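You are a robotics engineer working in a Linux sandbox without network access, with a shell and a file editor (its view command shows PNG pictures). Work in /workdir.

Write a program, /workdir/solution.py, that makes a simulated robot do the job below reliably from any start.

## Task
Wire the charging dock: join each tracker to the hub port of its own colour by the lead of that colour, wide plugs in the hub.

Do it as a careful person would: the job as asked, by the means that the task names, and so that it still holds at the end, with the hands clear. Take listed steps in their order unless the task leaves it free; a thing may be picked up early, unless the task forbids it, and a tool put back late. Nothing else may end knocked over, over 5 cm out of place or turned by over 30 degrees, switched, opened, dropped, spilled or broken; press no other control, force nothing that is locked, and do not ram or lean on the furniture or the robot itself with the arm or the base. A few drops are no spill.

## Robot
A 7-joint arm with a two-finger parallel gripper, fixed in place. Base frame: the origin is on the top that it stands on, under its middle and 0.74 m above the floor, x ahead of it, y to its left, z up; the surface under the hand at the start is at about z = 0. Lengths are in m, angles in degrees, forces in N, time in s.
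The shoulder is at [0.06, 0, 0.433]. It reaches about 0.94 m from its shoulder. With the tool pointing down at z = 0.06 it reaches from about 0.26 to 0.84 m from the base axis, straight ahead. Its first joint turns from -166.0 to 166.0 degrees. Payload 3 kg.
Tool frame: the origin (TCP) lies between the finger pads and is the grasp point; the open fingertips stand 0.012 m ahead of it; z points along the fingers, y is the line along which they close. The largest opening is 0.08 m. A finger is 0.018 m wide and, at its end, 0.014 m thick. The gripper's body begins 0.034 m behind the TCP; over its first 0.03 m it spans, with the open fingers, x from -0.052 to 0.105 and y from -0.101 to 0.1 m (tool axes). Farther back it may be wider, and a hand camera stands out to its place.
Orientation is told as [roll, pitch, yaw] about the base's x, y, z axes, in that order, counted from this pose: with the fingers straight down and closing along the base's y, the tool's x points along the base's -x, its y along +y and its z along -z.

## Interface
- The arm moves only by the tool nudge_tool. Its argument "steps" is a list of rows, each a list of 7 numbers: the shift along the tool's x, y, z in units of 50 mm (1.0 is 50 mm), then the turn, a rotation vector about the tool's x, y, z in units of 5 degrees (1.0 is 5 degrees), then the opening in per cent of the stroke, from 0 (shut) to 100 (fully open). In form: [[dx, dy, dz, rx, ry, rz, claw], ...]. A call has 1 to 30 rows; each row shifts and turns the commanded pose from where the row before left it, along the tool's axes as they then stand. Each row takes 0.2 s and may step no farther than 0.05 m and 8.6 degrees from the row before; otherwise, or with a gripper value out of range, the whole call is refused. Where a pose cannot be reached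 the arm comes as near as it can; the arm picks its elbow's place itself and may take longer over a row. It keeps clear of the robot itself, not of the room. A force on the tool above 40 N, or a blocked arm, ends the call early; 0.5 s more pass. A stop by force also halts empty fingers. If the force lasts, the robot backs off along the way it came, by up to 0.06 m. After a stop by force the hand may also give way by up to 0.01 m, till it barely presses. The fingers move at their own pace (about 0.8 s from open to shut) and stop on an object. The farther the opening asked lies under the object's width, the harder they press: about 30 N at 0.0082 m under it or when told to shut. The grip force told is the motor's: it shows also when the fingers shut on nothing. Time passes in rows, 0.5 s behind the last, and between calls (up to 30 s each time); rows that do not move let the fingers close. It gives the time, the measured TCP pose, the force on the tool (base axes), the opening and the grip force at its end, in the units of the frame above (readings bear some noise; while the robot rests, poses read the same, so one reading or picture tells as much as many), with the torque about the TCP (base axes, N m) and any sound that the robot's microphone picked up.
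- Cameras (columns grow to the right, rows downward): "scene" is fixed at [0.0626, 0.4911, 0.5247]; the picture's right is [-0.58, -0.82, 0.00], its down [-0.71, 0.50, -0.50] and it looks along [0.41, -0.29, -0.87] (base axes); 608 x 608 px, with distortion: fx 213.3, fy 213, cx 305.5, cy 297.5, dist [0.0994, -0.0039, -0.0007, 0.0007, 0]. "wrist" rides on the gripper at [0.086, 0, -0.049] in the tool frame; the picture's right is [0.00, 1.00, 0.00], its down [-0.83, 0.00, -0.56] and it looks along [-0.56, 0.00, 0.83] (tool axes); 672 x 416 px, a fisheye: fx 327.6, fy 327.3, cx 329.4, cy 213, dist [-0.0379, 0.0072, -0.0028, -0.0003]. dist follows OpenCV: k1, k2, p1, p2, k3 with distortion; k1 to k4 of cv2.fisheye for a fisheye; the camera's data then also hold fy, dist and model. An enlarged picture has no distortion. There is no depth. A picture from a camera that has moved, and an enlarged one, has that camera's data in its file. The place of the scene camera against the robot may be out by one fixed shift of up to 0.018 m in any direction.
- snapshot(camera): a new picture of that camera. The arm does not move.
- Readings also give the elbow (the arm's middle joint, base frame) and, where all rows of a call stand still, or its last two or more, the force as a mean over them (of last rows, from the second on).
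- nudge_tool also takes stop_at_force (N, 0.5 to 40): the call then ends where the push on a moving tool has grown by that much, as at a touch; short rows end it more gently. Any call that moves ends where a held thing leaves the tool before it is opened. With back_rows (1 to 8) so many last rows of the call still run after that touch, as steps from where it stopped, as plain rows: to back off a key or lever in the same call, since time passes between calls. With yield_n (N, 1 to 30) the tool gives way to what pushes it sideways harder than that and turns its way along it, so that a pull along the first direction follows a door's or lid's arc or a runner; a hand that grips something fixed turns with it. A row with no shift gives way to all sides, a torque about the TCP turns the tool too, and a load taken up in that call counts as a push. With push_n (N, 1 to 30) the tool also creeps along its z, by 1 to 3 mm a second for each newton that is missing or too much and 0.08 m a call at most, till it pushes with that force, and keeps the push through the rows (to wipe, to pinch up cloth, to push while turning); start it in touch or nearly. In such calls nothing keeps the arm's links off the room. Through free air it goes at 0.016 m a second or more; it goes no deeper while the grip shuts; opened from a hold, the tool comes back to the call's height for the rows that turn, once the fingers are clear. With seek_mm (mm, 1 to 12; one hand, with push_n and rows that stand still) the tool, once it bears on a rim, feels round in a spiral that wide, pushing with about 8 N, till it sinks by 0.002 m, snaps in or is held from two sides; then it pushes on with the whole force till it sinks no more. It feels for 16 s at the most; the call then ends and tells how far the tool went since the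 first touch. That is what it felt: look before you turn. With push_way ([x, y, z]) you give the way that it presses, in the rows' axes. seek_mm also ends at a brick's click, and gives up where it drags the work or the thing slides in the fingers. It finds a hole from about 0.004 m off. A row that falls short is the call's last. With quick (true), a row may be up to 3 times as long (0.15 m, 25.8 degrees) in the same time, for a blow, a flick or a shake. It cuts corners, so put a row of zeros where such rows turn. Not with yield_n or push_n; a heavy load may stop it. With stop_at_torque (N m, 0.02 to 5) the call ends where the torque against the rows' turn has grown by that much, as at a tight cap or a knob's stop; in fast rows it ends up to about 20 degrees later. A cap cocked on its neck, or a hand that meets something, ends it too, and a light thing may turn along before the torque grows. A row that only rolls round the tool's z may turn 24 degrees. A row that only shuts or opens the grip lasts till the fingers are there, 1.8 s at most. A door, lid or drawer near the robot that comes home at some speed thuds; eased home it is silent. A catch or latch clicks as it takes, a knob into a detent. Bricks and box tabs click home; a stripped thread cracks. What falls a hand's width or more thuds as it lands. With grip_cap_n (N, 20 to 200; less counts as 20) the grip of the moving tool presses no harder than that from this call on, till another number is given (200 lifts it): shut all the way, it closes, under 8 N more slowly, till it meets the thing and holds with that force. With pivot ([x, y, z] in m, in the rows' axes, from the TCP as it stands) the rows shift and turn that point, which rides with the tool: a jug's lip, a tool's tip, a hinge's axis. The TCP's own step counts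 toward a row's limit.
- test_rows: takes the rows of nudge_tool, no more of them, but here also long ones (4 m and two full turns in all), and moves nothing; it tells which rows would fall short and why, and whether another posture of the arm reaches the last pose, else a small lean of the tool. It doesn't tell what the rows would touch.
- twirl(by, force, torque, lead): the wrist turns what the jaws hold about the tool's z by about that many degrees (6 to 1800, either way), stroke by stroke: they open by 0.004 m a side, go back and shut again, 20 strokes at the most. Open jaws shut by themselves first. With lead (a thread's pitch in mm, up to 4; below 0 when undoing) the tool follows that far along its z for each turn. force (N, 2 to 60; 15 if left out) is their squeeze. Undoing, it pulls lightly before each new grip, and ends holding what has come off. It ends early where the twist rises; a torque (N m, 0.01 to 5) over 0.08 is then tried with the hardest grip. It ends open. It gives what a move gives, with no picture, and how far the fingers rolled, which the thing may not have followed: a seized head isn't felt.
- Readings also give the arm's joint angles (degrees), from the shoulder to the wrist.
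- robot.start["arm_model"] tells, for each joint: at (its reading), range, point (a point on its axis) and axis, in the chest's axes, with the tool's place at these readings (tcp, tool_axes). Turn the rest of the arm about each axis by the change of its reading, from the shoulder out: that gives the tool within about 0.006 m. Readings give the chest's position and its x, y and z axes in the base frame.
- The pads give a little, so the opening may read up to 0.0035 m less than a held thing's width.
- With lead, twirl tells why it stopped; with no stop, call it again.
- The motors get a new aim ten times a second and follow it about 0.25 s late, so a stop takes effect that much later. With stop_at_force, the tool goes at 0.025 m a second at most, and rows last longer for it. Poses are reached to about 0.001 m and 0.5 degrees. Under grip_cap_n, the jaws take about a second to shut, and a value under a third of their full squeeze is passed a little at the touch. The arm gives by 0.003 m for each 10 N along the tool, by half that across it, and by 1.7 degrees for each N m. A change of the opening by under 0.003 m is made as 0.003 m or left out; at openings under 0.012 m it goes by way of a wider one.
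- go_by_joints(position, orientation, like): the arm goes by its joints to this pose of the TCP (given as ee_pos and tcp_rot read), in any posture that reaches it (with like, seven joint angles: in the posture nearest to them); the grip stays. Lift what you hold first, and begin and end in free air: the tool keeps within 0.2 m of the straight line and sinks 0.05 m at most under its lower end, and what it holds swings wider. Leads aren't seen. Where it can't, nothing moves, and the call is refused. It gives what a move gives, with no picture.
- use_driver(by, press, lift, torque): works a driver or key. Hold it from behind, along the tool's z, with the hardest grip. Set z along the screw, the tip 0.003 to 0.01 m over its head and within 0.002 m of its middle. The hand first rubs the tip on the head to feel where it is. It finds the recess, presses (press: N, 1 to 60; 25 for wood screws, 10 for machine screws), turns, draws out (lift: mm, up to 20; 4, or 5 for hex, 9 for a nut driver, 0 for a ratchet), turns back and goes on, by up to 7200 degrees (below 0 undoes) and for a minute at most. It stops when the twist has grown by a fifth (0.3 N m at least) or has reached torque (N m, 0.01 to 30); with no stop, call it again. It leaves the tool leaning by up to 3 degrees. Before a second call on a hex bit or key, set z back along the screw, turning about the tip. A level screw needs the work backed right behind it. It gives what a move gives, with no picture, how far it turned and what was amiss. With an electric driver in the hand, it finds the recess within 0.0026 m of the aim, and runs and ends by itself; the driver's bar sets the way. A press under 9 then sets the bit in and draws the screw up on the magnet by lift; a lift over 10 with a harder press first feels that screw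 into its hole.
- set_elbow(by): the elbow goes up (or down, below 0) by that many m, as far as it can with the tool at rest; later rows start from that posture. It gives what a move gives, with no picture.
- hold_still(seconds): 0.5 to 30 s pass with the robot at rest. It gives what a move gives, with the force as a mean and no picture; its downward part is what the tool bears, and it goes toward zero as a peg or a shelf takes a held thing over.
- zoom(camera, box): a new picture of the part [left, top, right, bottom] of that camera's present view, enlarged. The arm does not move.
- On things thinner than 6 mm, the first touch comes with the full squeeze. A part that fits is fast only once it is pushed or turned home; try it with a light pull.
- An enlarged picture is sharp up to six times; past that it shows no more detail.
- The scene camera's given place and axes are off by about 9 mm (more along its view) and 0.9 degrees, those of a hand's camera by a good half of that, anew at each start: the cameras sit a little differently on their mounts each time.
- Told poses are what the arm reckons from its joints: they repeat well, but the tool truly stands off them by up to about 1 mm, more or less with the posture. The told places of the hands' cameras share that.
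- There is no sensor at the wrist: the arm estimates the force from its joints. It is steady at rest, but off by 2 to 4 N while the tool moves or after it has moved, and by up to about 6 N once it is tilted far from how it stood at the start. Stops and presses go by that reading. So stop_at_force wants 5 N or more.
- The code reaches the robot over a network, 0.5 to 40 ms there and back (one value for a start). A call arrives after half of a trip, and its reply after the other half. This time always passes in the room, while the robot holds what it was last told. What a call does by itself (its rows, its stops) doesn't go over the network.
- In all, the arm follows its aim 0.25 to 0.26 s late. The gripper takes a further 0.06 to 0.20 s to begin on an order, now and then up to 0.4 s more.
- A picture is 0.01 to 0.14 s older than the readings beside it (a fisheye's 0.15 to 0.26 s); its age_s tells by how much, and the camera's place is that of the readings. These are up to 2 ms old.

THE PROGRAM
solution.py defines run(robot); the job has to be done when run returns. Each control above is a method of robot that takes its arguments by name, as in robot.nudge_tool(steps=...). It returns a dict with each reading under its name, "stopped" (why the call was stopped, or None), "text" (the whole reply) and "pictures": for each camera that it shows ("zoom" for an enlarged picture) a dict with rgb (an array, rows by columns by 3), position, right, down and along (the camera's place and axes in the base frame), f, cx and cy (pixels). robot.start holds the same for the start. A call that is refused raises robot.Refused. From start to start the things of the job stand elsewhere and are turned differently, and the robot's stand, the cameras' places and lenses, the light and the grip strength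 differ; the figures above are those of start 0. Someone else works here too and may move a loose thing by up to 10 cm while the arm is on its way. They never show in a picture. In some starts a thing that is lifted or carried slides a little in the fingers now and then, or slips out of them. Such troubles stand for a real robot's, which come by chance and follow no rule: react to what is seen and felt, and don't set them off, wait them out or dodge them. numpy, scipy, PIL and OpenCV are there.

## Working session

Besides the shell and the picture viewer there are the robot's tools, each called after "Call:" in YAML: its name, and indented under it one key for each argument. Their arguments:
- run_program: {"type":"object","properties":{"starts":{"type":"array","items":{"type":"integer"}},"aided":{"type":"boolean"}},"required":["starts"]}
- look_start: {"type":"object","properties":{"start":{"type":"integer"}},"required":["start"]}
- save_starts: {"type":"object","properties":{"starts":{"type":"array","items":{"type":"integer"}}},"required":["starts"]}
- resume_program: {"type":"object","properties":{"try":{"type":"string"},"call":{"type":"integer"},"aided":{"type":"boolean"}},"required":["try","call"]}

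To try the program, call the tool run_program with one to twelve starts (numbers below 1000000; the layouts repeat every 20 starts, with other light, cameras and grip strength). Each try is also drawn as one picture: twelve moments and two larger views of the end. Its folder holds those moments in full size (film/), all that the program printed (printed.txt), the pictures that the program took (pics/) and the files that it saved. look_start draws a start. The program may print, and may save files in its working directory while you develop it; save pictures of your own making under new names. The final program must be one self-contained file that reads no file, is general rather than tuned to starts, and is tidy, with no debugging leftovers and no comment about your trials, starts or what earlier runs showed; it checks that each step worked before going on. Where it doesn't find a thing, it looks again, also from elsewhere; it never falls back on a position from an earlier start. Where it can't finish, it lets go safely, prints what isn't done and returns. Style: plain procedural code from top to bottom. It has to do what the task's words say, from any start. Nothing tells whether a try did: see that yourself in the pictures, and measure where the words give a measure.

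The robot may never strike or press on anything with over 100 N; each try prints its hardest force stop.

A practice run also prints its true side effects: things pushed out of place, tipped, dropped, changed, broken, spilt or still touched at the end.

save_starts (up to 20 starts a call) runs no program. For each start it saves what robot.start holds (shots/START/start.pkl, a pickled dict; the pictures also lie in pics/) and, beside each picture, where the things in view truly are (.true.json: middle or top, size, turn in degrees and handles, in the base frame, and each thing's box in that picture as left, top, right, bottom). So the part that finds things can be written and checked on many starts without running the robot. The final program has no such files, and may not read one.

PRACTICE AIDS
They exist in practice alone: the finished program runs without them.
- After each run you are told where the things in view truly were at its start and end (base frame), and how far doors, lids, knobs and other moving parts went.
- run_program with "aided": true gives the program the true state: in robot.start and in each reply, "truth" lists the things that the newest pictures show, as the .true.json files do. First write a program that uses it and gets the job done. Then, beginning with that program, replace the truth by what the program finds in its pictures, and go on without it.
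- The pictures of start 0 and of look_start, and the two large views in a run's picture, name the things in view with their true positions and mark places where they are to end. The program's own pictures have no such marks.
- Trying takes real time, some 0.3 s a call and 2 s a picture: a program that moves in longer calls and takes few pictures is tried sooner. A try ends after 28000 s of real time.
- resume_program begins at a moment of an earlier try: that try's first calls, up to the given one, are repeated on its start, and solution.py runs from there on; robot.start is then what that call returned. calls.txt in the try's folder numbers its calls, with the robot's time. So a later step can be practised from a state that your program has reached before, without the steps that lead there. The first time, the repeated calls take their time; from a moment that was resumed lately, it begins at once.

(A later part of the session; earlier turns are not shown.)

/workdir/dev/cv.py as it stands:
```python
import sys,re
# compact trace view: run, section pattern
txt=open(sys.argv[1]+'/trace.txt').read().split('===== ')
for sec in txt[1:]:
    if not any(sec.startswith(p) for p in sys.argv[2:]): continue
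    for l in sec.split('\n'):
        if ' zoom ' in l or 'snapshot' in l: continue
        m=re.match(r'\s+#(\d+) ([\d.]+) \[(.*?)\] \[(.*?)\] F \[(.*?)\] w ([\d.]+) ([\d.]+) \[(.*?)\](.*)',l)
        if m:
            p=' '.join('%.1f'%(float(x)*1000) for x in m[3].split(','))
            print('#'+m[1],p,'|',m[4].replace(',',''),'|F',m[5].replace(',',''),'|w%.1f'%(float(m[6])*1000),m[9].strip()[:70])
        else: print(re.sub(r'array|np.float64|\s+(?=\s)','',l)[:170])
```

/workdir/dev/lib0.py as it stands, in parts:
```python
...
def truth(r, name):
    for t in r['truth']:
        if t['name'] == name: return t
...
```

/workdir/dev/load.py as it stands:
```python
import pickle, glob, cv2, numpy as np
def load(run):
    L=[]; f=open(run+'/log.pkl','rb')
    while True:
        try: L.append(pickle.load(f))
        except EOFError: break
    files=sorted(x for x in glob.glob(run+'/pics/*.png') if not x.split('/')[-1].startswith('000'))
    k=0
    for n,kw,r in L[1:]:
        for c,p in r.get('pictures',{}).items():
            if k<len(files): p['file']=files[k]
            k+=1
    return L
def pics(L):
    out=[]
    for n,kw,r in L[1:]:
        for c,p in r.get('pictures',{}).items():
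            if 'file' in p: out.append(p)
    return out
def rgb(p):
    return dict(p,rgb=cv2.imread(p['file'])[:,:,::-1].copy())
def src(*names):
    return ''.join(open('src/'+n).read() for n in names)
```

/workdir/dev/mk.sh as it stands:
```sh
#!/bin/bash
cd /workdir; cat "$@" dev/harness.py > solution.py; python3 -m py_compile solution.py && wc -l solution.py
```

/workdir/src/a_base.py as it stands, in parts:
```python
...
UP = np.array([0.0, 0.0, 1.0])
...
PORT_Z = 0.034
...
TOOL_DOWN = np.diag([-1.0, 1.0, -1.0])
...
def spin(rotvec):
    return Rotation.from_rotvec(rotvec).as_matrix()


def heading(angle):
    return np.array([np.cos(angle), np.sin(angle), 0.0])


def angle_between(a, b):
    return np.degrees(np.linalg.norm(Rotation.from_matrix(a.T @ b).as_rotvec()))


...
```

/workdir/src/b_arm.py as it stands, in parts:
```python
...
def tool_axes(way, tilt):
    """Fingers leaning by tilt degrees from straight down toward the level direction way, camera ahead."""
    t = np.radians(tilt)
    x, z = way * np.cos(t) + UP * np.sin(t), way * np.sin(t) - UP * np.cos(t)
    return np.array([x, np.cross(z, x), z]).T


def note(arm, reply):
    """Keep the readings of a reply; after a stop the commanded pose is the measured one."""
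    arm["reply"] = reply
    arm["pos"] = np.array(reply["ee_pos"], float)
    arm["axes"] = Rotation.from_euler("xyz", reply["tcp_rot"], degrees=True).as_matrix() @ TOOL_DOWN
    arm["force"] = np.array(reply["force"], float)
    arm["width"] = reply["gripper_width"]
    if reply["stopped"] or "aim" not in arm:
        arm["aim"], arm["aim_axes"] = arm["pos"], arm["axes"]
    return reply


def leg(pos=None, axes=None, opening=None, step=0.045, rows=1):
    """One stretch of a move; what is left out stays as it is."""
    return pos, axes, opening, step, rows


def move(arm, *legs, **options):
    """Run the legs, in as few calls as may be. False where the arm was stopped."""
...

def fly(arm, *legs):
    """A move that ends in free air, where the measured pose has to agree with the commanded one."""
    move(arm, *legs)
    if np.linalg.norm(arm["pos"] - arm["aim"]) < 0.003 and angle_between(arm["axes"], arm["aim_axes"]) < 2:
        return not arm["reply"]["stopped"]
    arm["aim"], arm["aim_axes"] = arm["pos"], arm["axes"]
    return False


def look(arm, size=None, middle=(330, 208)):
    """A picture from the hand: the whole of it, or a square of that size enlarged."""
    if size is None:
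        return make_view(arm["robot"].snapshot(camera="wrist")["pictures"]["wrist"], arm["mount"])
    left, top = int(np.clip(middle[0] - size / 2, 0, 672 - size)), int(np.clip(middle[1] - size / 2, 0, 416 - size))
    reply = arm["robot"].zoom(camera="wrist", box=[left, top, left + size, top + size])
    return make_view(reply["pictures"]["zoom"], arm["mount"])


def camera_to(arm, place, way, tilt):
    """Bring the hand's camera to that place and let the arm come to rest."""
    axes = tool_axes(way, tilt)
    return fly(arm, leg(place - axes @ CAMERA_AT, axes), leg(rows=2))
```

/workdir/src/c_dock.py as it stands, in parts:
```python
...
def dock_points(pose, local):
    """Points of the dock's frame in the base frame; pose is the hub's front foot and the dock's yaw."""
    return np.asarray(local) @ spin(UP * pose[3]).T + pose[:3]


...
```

View /workdir/dev/a.png

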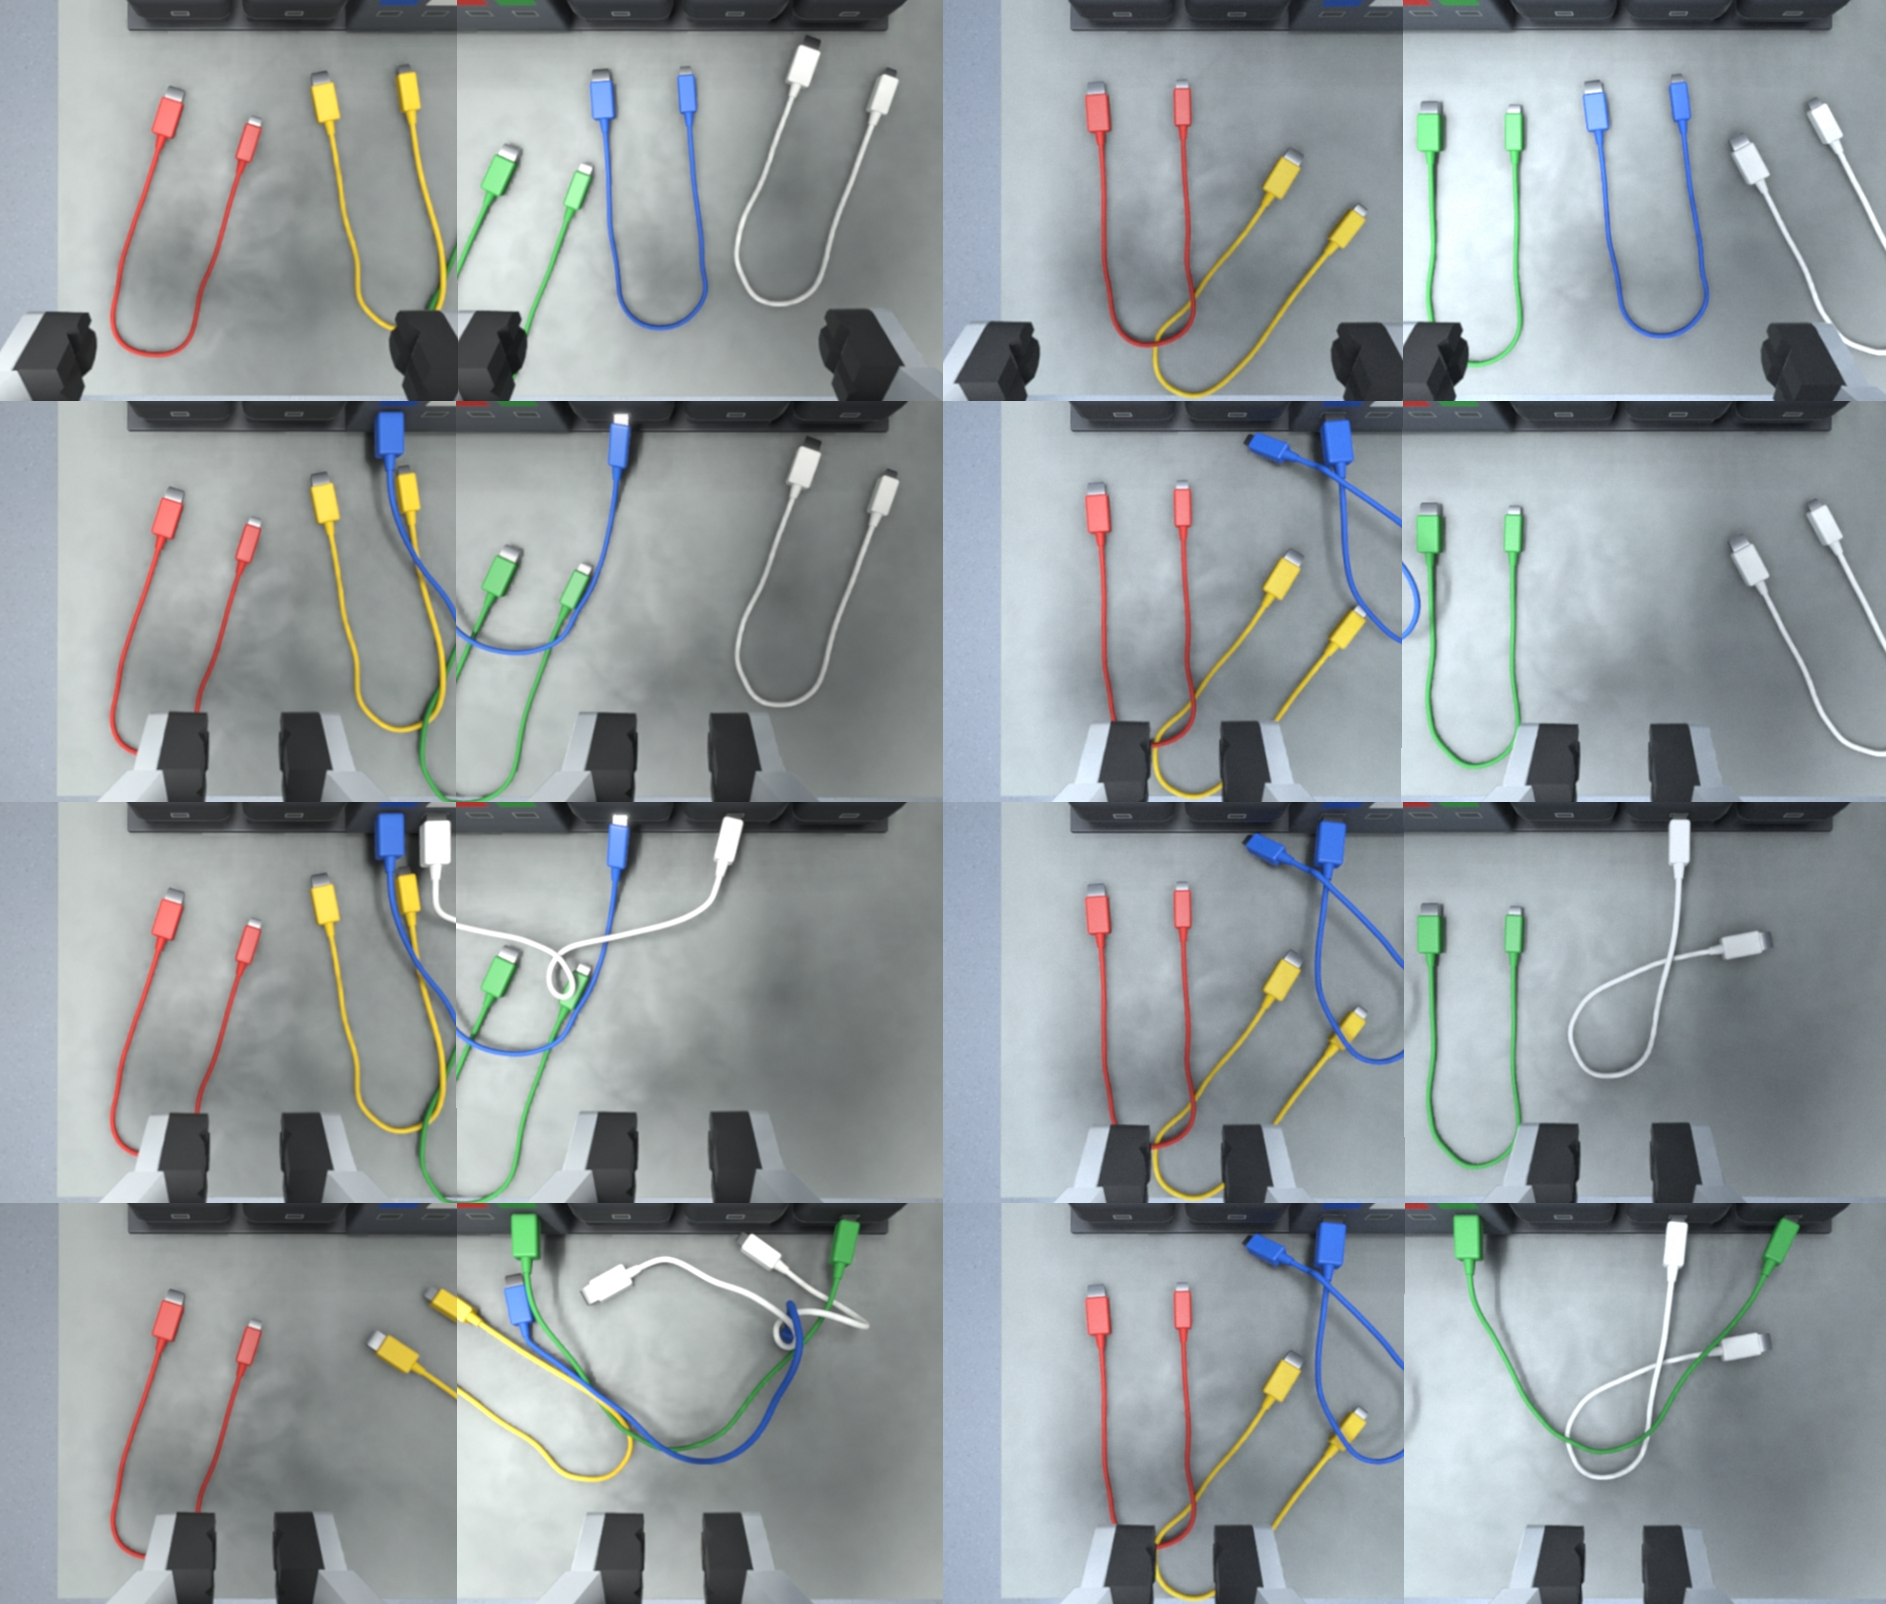

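```bash
cd /workdir && grep -h calibration runs/011_start*/trace.txt | sed -n '2p;4p;6p'; python3 - <<'E'
s=open('src/b_arm.py').read()
old=s[s.index('def note('):s.index('def leg(')]
s=s.replace(old,'''def note(arm, reply):
    """Keep the readings of a reply."""
    arm["reply"] = reply
    arm["pos"] = np.array(reply["ee_pos"], float)
    arm["axes"] = Rotation.from_euler("xyz", reply["tcp_rot"], degrees=True).as_matrix() @ TOOL_DOWN
    arm["force"] = np.array(reply["force"], float)
    arm["width"] = reply["gripper_width"]
    if reply["stopped"] or "aim" not in arm:
        arm["aim"], arm["aim_axes"] = arm["pos"], arm["axes"]
    return reply


''')
old=s[s.index('def fly('):s.index('def look(')]
s=s.replace(old,'''def fly(arm, *legs):
    """A move that ends in free air, where the measured pose has to agree with the commanded one."""
    done = move(arm, *legs)
    arrived = np.linalg.norm(arm["pos"] - arm["aim"]) < 0.003 and angle_between(arm["axes"], arm["aim_axes"]) < 2
    share = 0.6 if arrived else 1.0
    arm["aim"] = arm["aim"] + share * (arm["pos"] - arm["aim"])
    arm["aim_axes"] = arm["aim_axes"] @ spin(share * Rotation.from_matrix(arm["aim_axes"].T @ arm["axes"]).as_rotvec())
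    return done and arrived


''')
open('src/b_arm.py','w').write(s)
E
cat > dev/e10.py <<'E'


TIP = {"wide": 0.0225, "narrow": 0.021}
WIDTH = {"wide": 0.016, "narrow": 0.012}


def tr(arm, colour, kind):
    t = arm["robot"].truth[f"{kind} {colour} plug"]
    return np.array(t["centre"]), heading(np.radians(t["yaw"] + 90)), t["tilt"], t["foot_top_z"]

def show(arm, colour, kind):
    t = arm["robot"].truth[f"{kind} {colour} plug"]
    print("truth", t["centre"], t["yaw"], t["tilt"])

def do_plug(arm, pose, colour, kind, slot, tilt, front_at, mode, off=0.0):
    print("=====", colour, kind, tilt, front_at, mode, off)
    way, along = heading(-np.pi / 2), heading(0)
    c, d, _, _ = tr(arm, colour, kind)
    t = np.radians(tilt)
    axes = tool_axes(d, tilt)
    ahead = 0.012 * np.sin(t) + 0.009 * np.cos(t)
    back = ahead - front_at
    p = c - d * back; p[2] = 0.012 * np.cos(t) + 0.009 * np.sin(t) + 0.0012
    fly(arm, leg(p + UP * 0.06, axes, WIDTH[kind] + 0.008))
    look(arm, 300, (330, 266)); show(arm, colour, kind)
    c, d, _, _ = tr(arm, colour, kind); p[:2] = (c - d * back)[:2]; axes = tool_axes(d, tilt)
    fly(arm, leg(p + UP * 0.012, axes, step=0.02))
    move(arm, leg(p, step=0.004), stop_at_force=7)
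    move(arm, leg(opening=0))
    z0 = arm["pos"][2]
    port = dock_points(pose, [slot, 0, PORT_Z])
    front = port - way * (TIP[kind] + back) + UP * (z0 - 0.0045) + along * off
    axes = tool_axes(way, tilt)
    fly(arm, leg(p + UP * 0.06, step=0.02), leg(front - way * 0.04 + UP * 0.03, axes, step=0.03), leg(rows=1))
    look(arm, 200, (330, 290)); show(arm, colour, kind)
    fly(arm, leg(front - way * 0.010 + UP * 0.01, step=0.02), leg(front - way * 0.004, step=0.01))
    look(arm, 200, (330, 290)); show(arm, colour, kind); print("target", front.round(4))
    depth = lambda: round(float((arm["pos"] - front) @ way) * 1000, 1)
    if mode == "seek":
        move(arm, leg(front - way * 0.001))
        r = note(arm, arm["robot"].nudge_tool(steps=[[0, 0, 0, 0, 0, 0, 0]] * 3, push_n=25, seek_mm=3, push_way=(arm["aim_axes"].T @ way).tolist()))
        print(r["text"][:700]); print("depth", depth())
        arm["aim"] = arm["pos"]
    else:
        move(arm, leg(front + way * 0.006, step=0.003))
        print("depth", depth())
        if depth() < 2:
            a = 0.002
            move(arm, leg(front + way * 0.006 + along * a, rows=2), leg(front + way * 0.006 - along * a, rows=4), leg(front + way * 0.006, rows=2))
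            print("depth", depth())
        if mode == "regrip":
            move(arm, leg(front + way * 0.009)); print("depth", depth())
            here = front + way * depth() / 1000
            move(arm, leg(here), leg(opening=0.019), leg(here - way * 0.009, rows=2), leg(opening=0.009))
            look(arm, 200, (330, 290)); show(arm, colour, kind)
        for k in range(7):
            move(arm, leg(arm["aim"] + way * 0.004, step=0.002))
            print("depth", depth(), arm["heard"])
            if "snap" in arm["heard"] or arm["reply"]["stopped"]: break
    look(arm, 200, (330, 290)); show(arm, colour, kind)
    here = arm["pos"]
    move(arm, leg(here), leg(opening=max(arm["width"], 0.008) + 0.004))
    fly(arm, leg(here + UP * 0.02 - way * 0.003, step=0.007), leg(here + UP * 0.06, step=0.02))
    look(arm, 300, (330, 266)); show(arm, colour, kind)


def run(robot):
    arm = {"robot": robot, "mount": np.zeros(7), "opening": 0.08}
    note(arm, robot.start)
    g = robot.truth["wide green plug"]["centre"]
    if abs(g[1] - 0.373) < 0.002:
        pose = np.array([0.3757, 0.2706, 0, 0]); var = (10, -0.0135 + 0.0065, "regrip")
        plan = [("green", -0.058), ("yellow", 0.0), ("red", -0.029)]
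    elif abs(g[0] - 0.357) < 0.002:
        pose = np.array([0.3745, 0.2713, 0, 0]); var = (10, -0.0145, "push")
        plan = [("green", -0.058), ("yellow", 0.0), ("red", -0.029)]
    else:
        pose = np.array([0.2756, 0.2712, 0, 0]); var = (20, -0.0135, "push")
        plan = [("green", -0.058), ("red", 0.0), ("blue", -0.029)]
    camera_to(arm, dock_points(pose, [0.0, 0.10, 0.26]), heading(-np.pi / 2), 30); look(arm)
    do_plug(arm, pose, plan[0][0], "wide", plan[0][1], 25, 0.010, "seek", 0.0015)
    look(arm)
    do_plug(arm, pose, plan[1][0], "wide", plan[1][1], 12, 0.004, "push")
    look(arm)
    do_plug(arm, pose, plan[2][0], "wide", plan[2][1], *var)
    look(arm)
E
dev/mk.sh src/a_base.py src/b_arm.py src/c_dock.py dev/e10.py
```

```text
calibration [-0.23 -3.53 -1.12 -2.59 -0.79 -5.41 11.16] [ 2.7505e+02  2.7071e+02 -2.0000e-01  1.1600e+00] 0.21 [60, 60, 204, 204, 28, 41]
calibration [ -1.05   3.91  -3.58 -10.06   8.58  -0.67  13.34] [3.7566e+02 2.7058e+02 2.5000e-01 4.4000e-01] 0.28 [49, 60, 57, 204, 203, 48, 40]
calibration [ 1.08 -0.85 -0.93 -6.84 -7.61  1.02  8.31] [ 3.7430e+02  2.7138e+02 -1.0000e-01 -1.5500e+00] 0.26 [60, 60, 60, 204, 204, 42, 40]
520 solution.py
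```

Call:
run_program:
  starts: [0,4,5]
  aided: true

```text
start 0: the program ran to its end; ended at 59 s after 57 calls; force stops 0; side effects: none; picture: runs/012_start0/film.png
truly, at the start (base frame, m): red lead middle [0.527, 0.468, 0.002]; wide red plug middle [0.518, 0.364, 0.005], turned 158.0 degrees; narrow red plug middle [0.463, 0.388, 0.005], turned 158.0 degrees; yellow lead middle [0.43, 0.399, 0.002]; wide yellow plug middle [0.417, 0.294, 0.005], turned 153.0 degrees; narrow yellow plug middle [0.364, 0.322, 0.005], turned 153.0 degrees; green lead middle [0.208, 0.436, 0.002]; wide green plug middle [0.264, 0.346, 0.005], turned -163.0 degrees; narrow green plug middle [0.205, 0.336, 0.005], turned -166.0 degrees; blue lead middle [0.127, 0.479, 0.002]; wide blue plug middle [0.142, 0.379, 0.005], turned 173.0 degrees; narrow blue plug middle [0.095, 0.383, 0.005], turned 172.0 degrees; white lead middle [0.001, 0.424, 0.002]; wide white plug middle [0.04, 0.328, 0.005], turned -175.0 degrees; narrow white plug middle [-0.02, 0.324, 0.005], turned -175.0 degrees
truly, at the end (base frame, m): red lead middle [0.336, 0.391, 0.022]; wide red plug middle [0.275, 0.284, 0.034], turned 180.0 degrees; narrow red plug middle [0.459, 0.377, 0.007], turned -101.0 degrees; yellow lead middle [0.426, 0.4, 0.002]; wide yellow plug middle [0.416, 0.294, 0.005], turned 155.0 degrees; narrow yellow plug middle [0.364, 0.322, 0.005], turned 153.0 degrees; green lead middle [0.211, 0.392, 0.012]; wide green plug middle [0.217, 0.285, 0.035], turned 180.0 degrees; narrow green plug middle [0.199, 0.307, 0.005], turned -165.0 degrees; blue lead middle [0.214, 0.414, 0.003]; wide blue plug middle [0.245, 0.297, 0.006], turned -165.0 degrees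; narrow blue plug middle [0.099, 0.377, 0.005], turned 130.0 degrees; white lead middle [0.001, 0.424, 0.002]; wide white plug middle [0.04, 0.328, 0.005], turned -175.0 degrees; narrow white plug middle [-0.02, 0.324, 0.005], turned -175.0 degrees; cooler middle [-0.158, 0.443, 0.053], turned 180.0 degrees
real s 385 cpu 2.0

start 4: the program ran to its end; ended at 55 s after 57 calls; force stops 0; side effects: none; picture: runs/012_start4/film.png
truly, at the start (base frame, m): red lead middle [0.58, 0.437, 0.002]; wide red plug middle [0.579, 0.333, 0.005], turned 163.0 degrees; narrow red plug middle [0.522, 0.352, 0.005], turned 163.0 degrees; yellow lead middle [0.419, 0.416, 0.004]; wide yellow plug middle [0.467, 0.322, 0.005], turned -168.0 degrees; narrow yellow plug middle [0.408, 0.315, 0.005], turned -172.0 degrees; green lead middle [0.355, 0.471, 0.004]; wide green plug middle [0.347, 0.373, 0.005], turned 155.0 degrees; narrow green plug middle [0.292, 0.385, 0.005], turned 160.0 degrees; blue lead middle [0.236, 0.417, 0.002]; wide blue plug middle [0.274, 0.32, 0.005], turned -176.0 degrees; narrow blue plug middle [0.214, 0.317, 0.005], turned -176.0 degrees; white lead middle [0.137, 0.4, 0.002]; wide white plug middle [0.132, 0.296, 0.005], turned 161.0 degrees; narrow white plug middle [0.076, 0.317, 0.005], turned 161.0 degrees
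truly, at the end (base frame, m): red lead middle [0.398, 0.391, 0.024]; wide red plug middle [0.346, 0.285, 0.035], turned -180.0 degrees; narrow red plug middle [0.499, 0.342, 0.006], turned -5.0 degrees; yellow lead middle [0.374, 0.382, 0.013]; wide yellow plug middle [0.376, 0.285, 0.034], turned 178.0 degrees; narrow yellow plug middle [0.409, 0.296, 0.005], turned -151.0 degrees; green lead middle [0.335, 0.41, 0.01]; wide green plug middle [0.317, 0.285, 0.034], turned -178.0 degrees; narrow green plug middle [0.28, 0.374, 0.005], turned 175.0 degrees; blue lead middle [0.236, 0.417, 0.002]; wide blue plug middle [0.274, 0.32, 0.005], turned -176.0 degrees; narrow blue plug middle [0.214, 0.317, 0.005], turned -176.0 degrees; white lead middle [0.137, 0.4, 0.002]; wide white plug middle [0.132, 0.296, 0.005], turned 161.0 degrees; narrow white plug middle [0.076, 0.317, 0.005], turned 161.0 degrees; cooler middle [-0.058, 0.443, 0.053], turned 180.0 degrees
real s 374 cpu 2.1

start 5: the program ran to its end; ended at 52 s after 53 calls; force stops 0; side effects: none; picture: runs/012_start5/film.png
truly, at the start (base frame, m): red lead middle [0.553, 0.426, 0.003]; wide red plug middle [0.588, 0.329, 0.005], turned -176.0 degrees; narrow red plug middle [0.528, 0.326, 0.005], turned -179.0 degrees; yellow lead middle [0.494, 0.473, 0.002]; wide yellow plug middle [0.458, 0.375, 0.005], turned 149.0 degrees; narrow yellow plug middle [0.412, 0.412, 0.005], turned 142.0 degrees; green lead middle [0.326, 0.443, 0.002]; wide green plug middle [0.357, 0.343, 0.005], turned -180.0 degrees; narrow green plug middle [0.297, 0.344, 0.005], turned -180.0 degrees; blue lead middle [0.196, 0.424, 0.002]; wide blue plug middle [0.239, 0.329, 0.005], turned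 -173.0 degrees; narrow blue plug middle [0.179, 0.323, 0.005], turned -173.0 degrees; white lead middle [0.056, 0.439, 0.002]; wide white plug middle [0.129, 0.365, 0.005], turned -152.0 degrees; narrow white plug middle [0.076, 0.338, 0.005], turned -152.0 degrees
truly, at the end (base frame, m): red lead middle [0.378, 0.384, 0.012]; wide red plug middle [0.346, 0.285, 0.035], turned 180.0 degrees; narrow red plug middle [0.475, 0.349, 0.005], turned -108.0 degrees; yellow lead middle [0.35, 0.384, 0.01]; wide yellow plug middle [0.375, 0.285, 0.033], turned 180.0 degrees; narrow yellow plug middle [0.417, 0.342, 0.005], turned -104.0 degrees; green lead middle [0.324, 0.404, 0.012]; wide green plug middle [0.317, 0.285, 0.035], turned 179.0 degrees; narrow green plug middle [0.294, 0.34, 0.005], turned -170.0 degrees; blue lead middle [0.196, 0.424, 0.002]; wide blue plug middle [0.239, 0.329, 0.005], turned -173.0 degrees; narrow blue plug middle [0.179, 0.323, 0.005], turned -173.0 degrees; white lead middle [0.056, 0.439, 0.002]; wide white plug middle [0.129, 0.365, 0.005], turned -152.0 degrees; narrow white plug middle [0.076, 0.338, 0.005], turned -152.0 degrees; cooler middle [-0.058, 0.443, 0.053], turned 180.0 degrees
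real s 328 cpu 2.2
```

```bash
cd /workdir; python3 dev/cv.py runs/012_start4 '' ; grep -A12 -m1 'target' runs/012_start4/trace.txt | grep -v '^  #' | cut -c1-400; python3 dev/cv.py runs/012_start5 'red' 'green';  python3 dev/cv.py runs/012_start0 'blue'
```

```text
green wide 25 0.01 seek 0.0015
#3 348.2 376.7 75.5 | 0.3 24.9 64.8 |F 0.0 1.5 -0.1 |w24.1 
truth [0.347, 0.373, 0.005] 155.0 90
#5 348.8 375.7 27.6 | -0.1 24.8 65.3 |F 0.1 0.4 0.2 |w24.1 
#6 348.3 376.3 16.0 | -0.1 24.7 65.3 |F 1.0 -0.8 -0.3 |w24.1 
#7 348.5 376.1 15.8 | -0.1 24.8 65.3 |F 0.0 -1.4 -0.3 |w15.0 
#8 318.5 336.5 75.1 | 0.0 25.0 89.7 |F 1.2 2.0 0.0 |w15.0 
truth [0.319, 0.333, 0.064] 180.0 90
#10 319.8 300.5 45.4 | 0.0 25.0 89.6 |F 0.5 0.9 -0.6 |w15.0 
truth [0.32, 0.297, 0.034] 180.0 90
target [0.3192 0.2963 0.0453]
#12 319.7 297.3 45.5 | 0.0 25.0 89.6 |F -0.1 0.4 -0.8 |w15.0 
#13 317.2 287.3 46.3 | -0.2 22.3 89.7 |F -0.6 2.5 -0.4 |w15.0 snap stopped in row 3: it sank and bears again, or is held from two si
t: 16.2
ee_pos: [0.3172, 0.2873, 0.0463]
tcp_rot: [-0.2, 22.3, 89.7]
force: [-0.6, 2.5, -0.4]
mean force: [-0.17, 11.28, -1.77]
wrist_torque: [0.09, -0.14, 0.0]
gripper_width: 0.015
grasp_force: 42.3
joint angles: [42.7, 35.7, 5.7, 137.6, -39.0, 29.7, -4.2]
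elbow: [0.239, 0.1761, 0.642]
joints allow a turn about the tool's z of: [190.0, -220.0]
the tool went since the first touch: [-0.0019, -0.0093, 0.0005]
chest position: [0.0001, -0.0, 0.4329]
chest axes: [[1.0, -0.0001, 0.0], [0.0001, 1.0, 0.0], [0.0, 0.0, 1.0]]
heard: snap
stopped in row 3: it sank and bears again, or is held from two sides; the commanded pose is now the measured one
depth 9.0
truth [0.317, 0.285, 0.035] 180.0 88
#15 317.2 287.3 46.3 | -0.2 22.3 89.7 |F 0.2 1.7 -1.0 |w19.0 
#16 316.5 287.3 105.7 | -0.2 22.2 89.8 |F 0.5 1.0 -1.4 |w19.0 
truth [0.317, 0.285, 0.035] 180.0 88

yellow wide 12 0.004 push 0.0
#19 462.2 325.9 74.5 | 0.5 12.2 118.2 |F 0.1 -0.7 0.1 |w24.1 
truth [0.465, 0.32, 0.005] -152.0 90
#21 461.8 326.5 26.7 | -0.1 12.4 117.8 |F -0.8 -0.5 -1.3 |w24.1 
#22 461.5 326.9 15.1 | 0.0 12.4 117.9 |F 0.5 0.1 -0.8 |w24.1 
#23 461.3 327.2 15.0 | -0.1 12.1 117.9 |F 1.3 0.6 -0.2 |w15.0 
#24 375.4 340.8 75.0 | 0.2 11.9 90.2 |F 0.8 0.5 -0.8 |w15.0 
truth [0.375, 0.333, 0.065] -180.0 90
#26 376.0 304.3 43.9 | 0.2 11.9 90.3 |F 1.7 1.0 0.2 |w15.0 
truth [0.376, 0.297, 0.034] -180.0 90
target [0.3757 0.3004 0.0445]
#28 375.1 298.4 44.5 | 0.1 11.3 90.4 |F 1.9 10.7 -3.8 |w15.0 
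depth 2.0
#29 375.0 296.7 44.6 | 0.1 11.0 90.5 |F 0.5 15.4 -4.9 |w15.0 
depth 3.7 
#30 375.0 291.9 44.7 | 0.1 11.1 90.5 |F 0.5 14.7 -4.4 |w15.0 snap
depth 8.5 snap
truth [0.375, 0.285, 0.034] -179.0 89
#32 375.1 291.9 44.6 | 0.0 11.9 90.3 |F 0.7 0.3 -3.1 |w19.0 
#33 373.9 292.1 104.4 | 0.0 11.8 90.3 |F 0.8 -1.2 -0.9 |w19.0 
truth [0.375, 0.285, 0.034] -180.0 90

red wide 10 -0.007 regrip 0.0
#36 585.2 349.7 75.1 | 0.0 10.1 72.7 |F 0.7 0.2 0.0 |w24.1 
truth [0.579, 0.333, 0.005] 163.0 90
#38 584.2 349.6 25.7 | -0.2 10.0 72.7 |F 0.9 -1.2 -0.4 |w24.1 
#39 584.4 349.8 14.4 | -0.2 10.0 72.7 |F 0.5 1.2 -0.8 |w24.1 
#40 584.4 349.8 15.4 | -0.2 10.0 73.2 |F 0.1 -0.4 -1.3 |w14.7 
#41 346.6 349.4 75.2 | -0.1 9.8 90.3 |F 1.6 0.4 -1.6 |w14.7 
truth [0.346, 0.331, 0.064] 179.0 90
#43 347.1 315.1 45.5 | -0.1 9.8 90.3 |F -0.3 0.7 -0.3 |w14.7 
truth [0.347, 0.297, 0.034] 179.0 90
target [0.3467 0.311 0.0449]
#45 346.3 308.3 45.8 | -0.2 9.1 90.4 |F 1.1 12.2 -3.0 |w14.7 
depth 2.7
#46 346.4 308.0 45.9 | -0.3 8.9 90.4 |F -0.5 17.7 -2.4 |w14.7 
depth 3.0
#47 346.4 316.0 44.9 | 0.2 9.8 90.4 |F -0.7 -0.2 -0.3 |w9.5 
truth [0.347, 0.29, 0.034] 177.0 89
#49 346.3 313.8 45.3 | 0.2 9.7 90.4 |F 0.2 2.8 -1.2 |w9.5 
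depth -2.8 
#50 346.6 313.4 47.1 | 0.1 9.2 90.5 |F 0.6 11.6 -1.8 |w9.5 
depth -2.4 
#51 346.3 311.4 46.9 | 0.0 9.0 90.6 |F -0.4 14.6 -1.5 |w9.5 
depth -0.4 
#52 346.1 307.9 47.1 | 0.0 9.0 90.6 |F 1.4 17.5 -1.4 |w9.5 snap
depth 3.1 snap
truth [0.346, 0.285, 0.035] -180.0 88
#54 345.6 308.3 47.2 | -0.2 9.9 90.1 |F 0.6 4.2 -0.8 |w13.5 
#55 345.5 306.6 107.3 | -0.2 10.0 90.0 |F 1.6 1.3 -1.2 |w13.5 
truth [0.346, 0.285, 0.035] -180.0 88

target [0.3192 0.2963 0.0453]
t: 16.2
ee_pos: [0.3172, 0.2873, 0.0463]
tcp_rot: [-0.2, 22.3, 89.7]
force: [-0.6, 2.5, -0.4]
mean force: [-0.17, 11.28, -1.77]
wrist_torque: [0.09, -0.14, 0.0]
gripper_width: 0.015
grasp_force: 42.3
joint angles: [42.7, 35.7, 5.7, 137.6, -39.0, 29.7, -4.2]
elbow: [0.239, 0.1761, 0.642]
green wide 25 0.01 seek 0.0015
#3 356.9 346.4 76.2 | -0.1 25.0 90.0 |F -0.7 -1.2 0.2 |w24.1 
truth [0.357, 0.343, 0.005] -180.0 90
#5 356.8 346.3 28.2 | -0.1 25.1 90.0 |F 0.0 -0.8 0.8 |w24.1 
#6 356.6 346.3 15.2 | -0.1 25.1 90.0 |F 0.2 -0.6 1.2 |w24.1 
#7 356.6 346.3 15.1 | -0.1 25.1 90.0 |F 0.2 -0.5 1.2 |w15.0 
#8 318.1 336.1 73.8 | -0.1 25.0 90.1 |F 1.7 -0.8 -0.5 |w15.0 
truth [0.318, 0.334, 0.063] -180.0 90
#10 317.4 301.5 44.3 | -0.1 25.0 90.1 |F 1.5 0.0 1.1 |w15.0 
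truth [0.317, 0.299, 0.034] -180.0 90
target [0.318 0.297 0.0446]
#12 318.0 297.8 45.3 | -0.1 25.0 90.0 |F 0.8 0.4 0.1 |w15.0 
#13 316.9 286.6 45.9 | -0.2 21.8 89.9 |F 0.3 1.4 0.6 |w15.0 snap stopped in row 3: it sank and bears again, or is held from two si
t: 16.3
ee_pos: [0.3169, 0.2866, 0.0459]
tcp_rot: [-0.2, 21.8, 89.9]
force: [0.3, 1.4, 0.6]
mean force: [0.16, 10.66, -0.79]
wrist_torque: [-0.14, 0.12, -0.04]
gripper_width: 0.015
grasp_force: 37.9
joint angles: [40.2, 35.9, 7.6, 137.6, -41.6, 29.8, -2.6]
elbow: [0.2451, 0.1697, 0.6412]
joints allow a turn about the tool's z of: [190.0, -220.0]
the tool went since the first touch: [-0.0005, -0.0074, 0.0009]
chest position: [0.0001, -0.0002, 0.433]
chest axes: [[1.0, -0.0001, 0.0], [0.0001, 1.0, 0.0], [0.0, 0.0, 1.0]]
heard: snap
stopped in row 3: it sank and bears again, or is held from two sides; the commanded pose is now the measured one
depth 10.4
truth [0.317, 0.285, 0.035] 180.0 87
#15 316.9 286.6 45.8 | -0.2 21.8 89.9 |F 0.7 0.5 0.4 |w19.0 
#16 316.5 287.1 106.3 | -0.2 21.8 89.9 |F 1.1 -0.6 -0.7 |w19.0 
truth [0.317, 0.285, 0.035] 180.0 87

red wide 10 -0.0145 push 0.0
#36 586.2 355.2 75.3 | 0.2 10.1 94.2 |F -1.9 0.4 0.0 |w24.1 
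truth [0.588, 0.329, 0.005] -176.0 90
#38 586.0 354.6 26.6 | -0.1 10.1 94.1 |F 0.4 0.0 -0.3 |w24.1 
#39 585.6 354.7 13.8 | -0.1 10.1 94.1 |F 0.5 0.3 0.9 |w24.1 
#40 585.6 354.8 13.9 | -0.1 10.1 94.1 |F 0.4 0.3 1.1 |w4.7 
#41 345.7 360.1 73.0 | -0.2 9.6 89.9 |F 1.2 -0.4 0.4 |w4.6 
truth [0.346, 0.334, 0.063] 179.0 90
#43 344.7 323.4 43.0 | -0.2 9.6 90.0 |F 0.9 0.1 1.6 |w4.6 
truth [0.345, 0.298, 0.033] 179.0 90
target [0.3455 0.3192 0.0434]
#45 345.6 316.6 44.2 | -0.3 9.2 90.0 |F -1.2 7.4 -0.4 |w4.6 
depth 2.6
#46 345.9 315.0 44.9 | -0.4 8.9 90.1 |F -1.3 13.6 -1.1 |w4.6 
depth 4.2 
#47 346.2 311.6 45.4 | -0.2 9.0 90.0 |F -0.5 15.3 -1.0 |w4.6 
depth 7.6 
#48 346.1 310.2 45.4 | -0.2 8.8 90.1 |F 0.2 20.0 -1.8 |w4.6 snap
depth 9.0 snap
truth [0.346, 0.285, 0.035] -180.0 87
#50 346.2 310.3 46.0 | 0.0 9.8 89.9 |F -0.1 0.4 -0.7 |w11.4 
#51 346.0 310.4 105.6 | 0.0 9.8 90.0 |F 0.1 -0.8 0.9 |w11.4 
truth [0.346, 0.285, 0.035] 180.0 88

blue wide 20 -0.0135 push 0.0
#36 145.8 404.9 75.5 | -0.2 19.8 83.2 |F 0.5 0.0 0.3 |w24.1 
truth [0.142, 0.379, 0.005] 173.0 90
#38 144.4 404.6 28.2 | -0.2 20.0 82.7 |F -0.6 0.4 0.0 |w24.1 
#39 145.4 404.4 15.9 | -0.2 20.0 82.7 |F 0.8 -0.5 -0.3 |w24.1 
#40 145.3 404.9 16.7 | -0.2 20.0 82.7 |F 1.3 1.2 2.6 |w1.3 
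#41 246.7 359.1 76.0 | 0.1 20.1 90.1 |F -0.3 -0.1 1.0 |w1.1 
truth [0.247, 0.333, 0.059] 179.0 83
#43 246.7 324.2 46.0 | 0.1 20.2 90.1 |F 1.0 -0.5 0.3 |w1.1 
truth [0.247, 0.298, 0.029] -180.0 83
target [0.2466 0.3198 0.0462]
#45 246.7 317.8 47.4 | 0.0 19.7 90.1 |F -0.9 7.6 1.3 |w1.1 
depth 2.0
#46 247.5 316.3 49.3 | -0.1 19.3 90.2 |F -2.0 14.9 1.9 |w0.9 
depth 3.5 
#47 247.0 315.1 50.0 | -0.2 18.9 90.2 |F -1.4 18.4 3.5 |w0.9 
depth 4.7 
#48 247.4 313.5 51.2 | -0.2 18.5 90.3 |F -0.4 23.0 5.4 |w1.1 
depth 6.3 
#49 248.2 309.4 51.3 | -0.3 18.4 90.2 |F 1.2 23.6 5.1 |w1.1 
depth 10.4 
#50 248.2 306.4 51.7 | -0.3 18.2 90.2 |F 1.7 25.9 6.2 |w1.1 
depth 13.4 
#51 248.9 304.2 52.9 | -0.4 17.9 90.2 |F -0.9 30.4 6.7 |w1.1 
depth 15.6 
#52 248.9 302.5 54.3 | -0.4 17.6 90.3 |F -1.0 34.0 12.0 |w1.1 
depth 17.3 
truth [0.247, 0.293, 0.033] 180.0 74
#54 249.0 301.8 53.8 | 0.0 20.1 89.8 |F 0.1 1.0 0.8 |w12.0 thud
#55 248.8 301.0 114.1 | 0.0 20.0 89.8 |F 0.6 -0.2 -0.2 |w12.0 
truth [0.245, 0.297, 0.006] -165.0 85
```

```bash
cd /workdir && cat > dev/t4.py <<'E'
import sys; sys.path.insert(0,'dev')
from load import *
ims=[]
for run,idx in (('011_start0',None),('011_start5',None),('011_start4',None)):
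    L=load('runs/'+run); k=0
    for n,kw,r in L:
        if n=='zoom' and kw['box']==[180,20,480,320]:
            k+=1
            if k in (3,4): ims.append(cv2.resize(cv2.imread(r['pictures']['zoom']['file']),(500,500),interpolation=cv2.INTER_AREA))
for run in ('010_start18','010_start9'):
    P=pics(load('runs/'+run)); ims.append(cv2.resize(cv2.imread(P[-2]['file']),(500,500),interpolation=cv2.INTER_AREA))
cv2.imwrite('dev/a.png',np.vstack([np.hstack(ims[:4]),np.hstack(ims[4:8])]))
E
python3 dev/t4.py
```

```text
(no output)
```

View /workdir/dev/a.png

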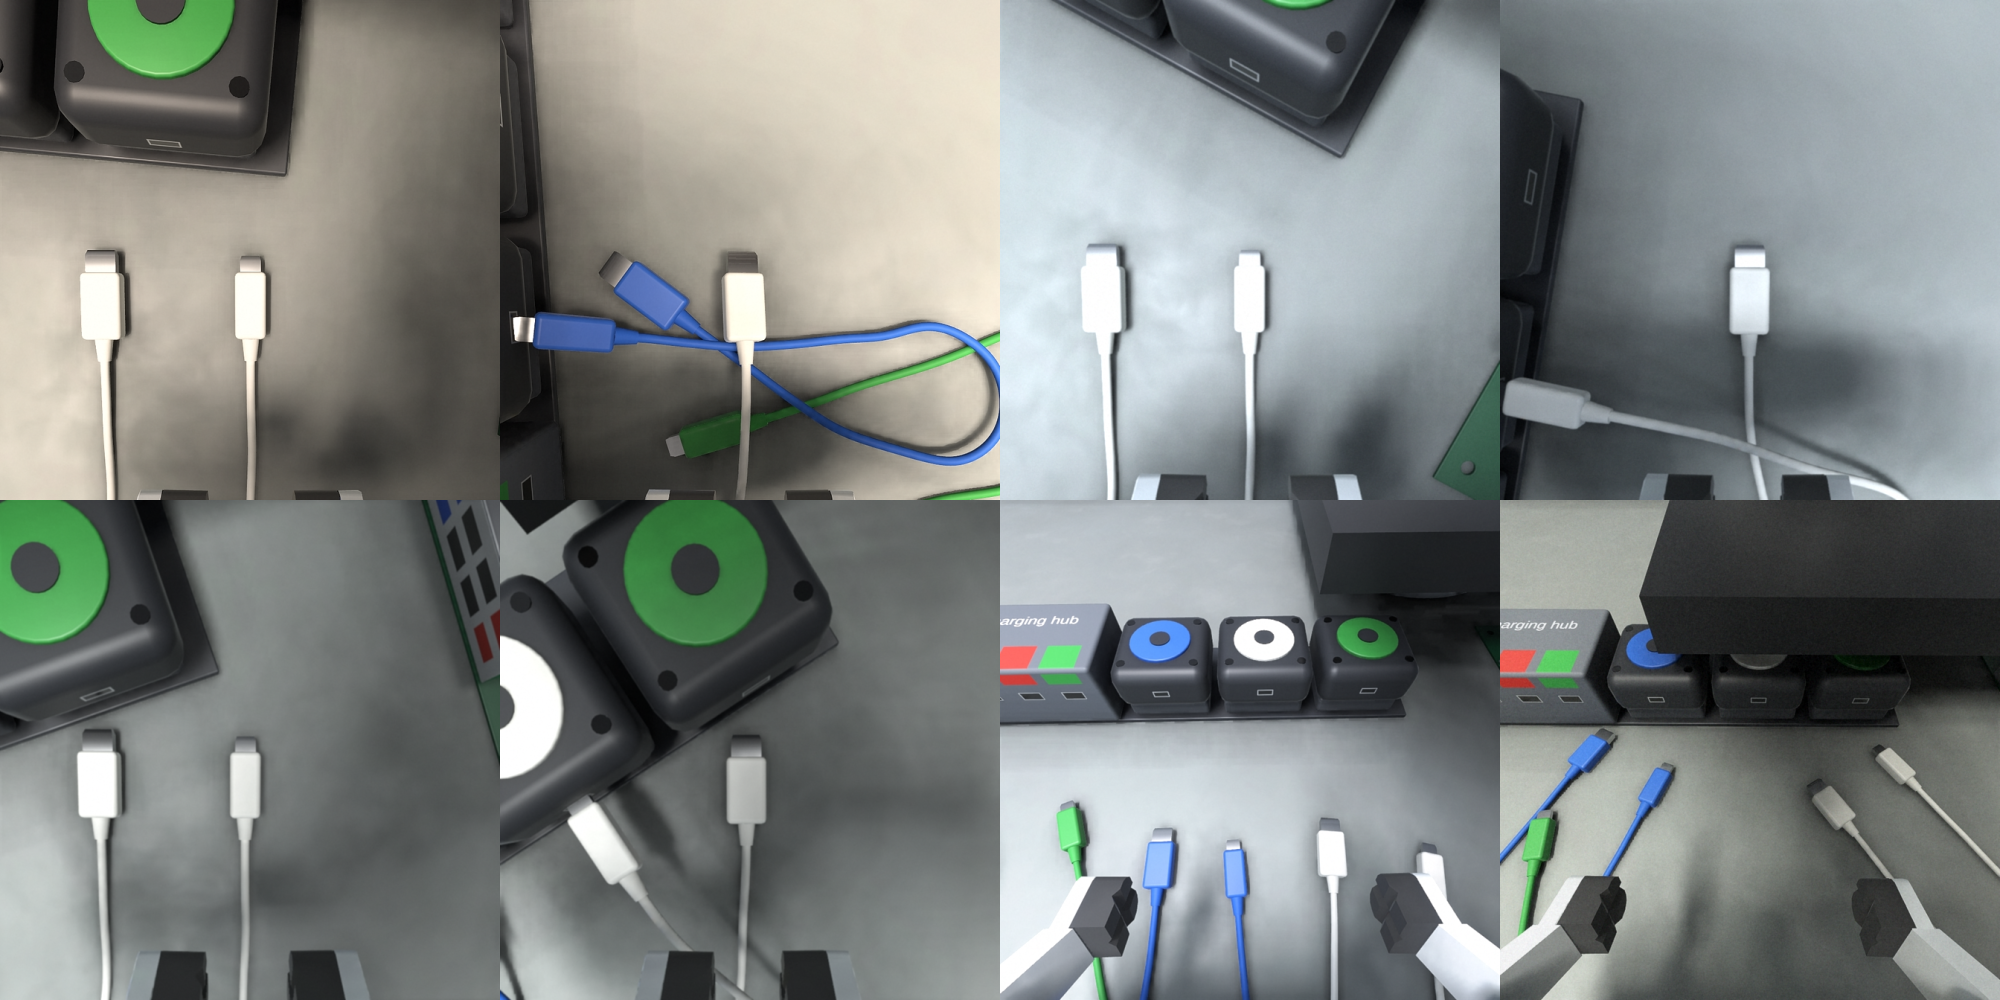

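```bash
cd /workdir && cat > dev/t4.py <<'E'
import sys; sys.path.insert(0,'dev')
from load import *
ims=[]
def get(run,ks):
    Z=[r['pictures']['zoom']['file'] for n,kw,r in load('runs/'+run) if n=='zoom' and kw['box']==[230,190,430,390]]
    for k in ks: ims.append(cv2.resize(cv2.imread(Z[k]),(500,500),interpolation=cv2.INTER_AREA))
get('012_start5',[6,7,8]); get('012_start0',[6]); get('011_start5',[0,6,7]); get('011_start4',[9])
cv2.imwrite('dev/a.png',np.vstack([np.hstack(ims[:4]),np.hstack(ims[4:8])]))
E
python3 dev/t4.py
```

```text
(no output)
```

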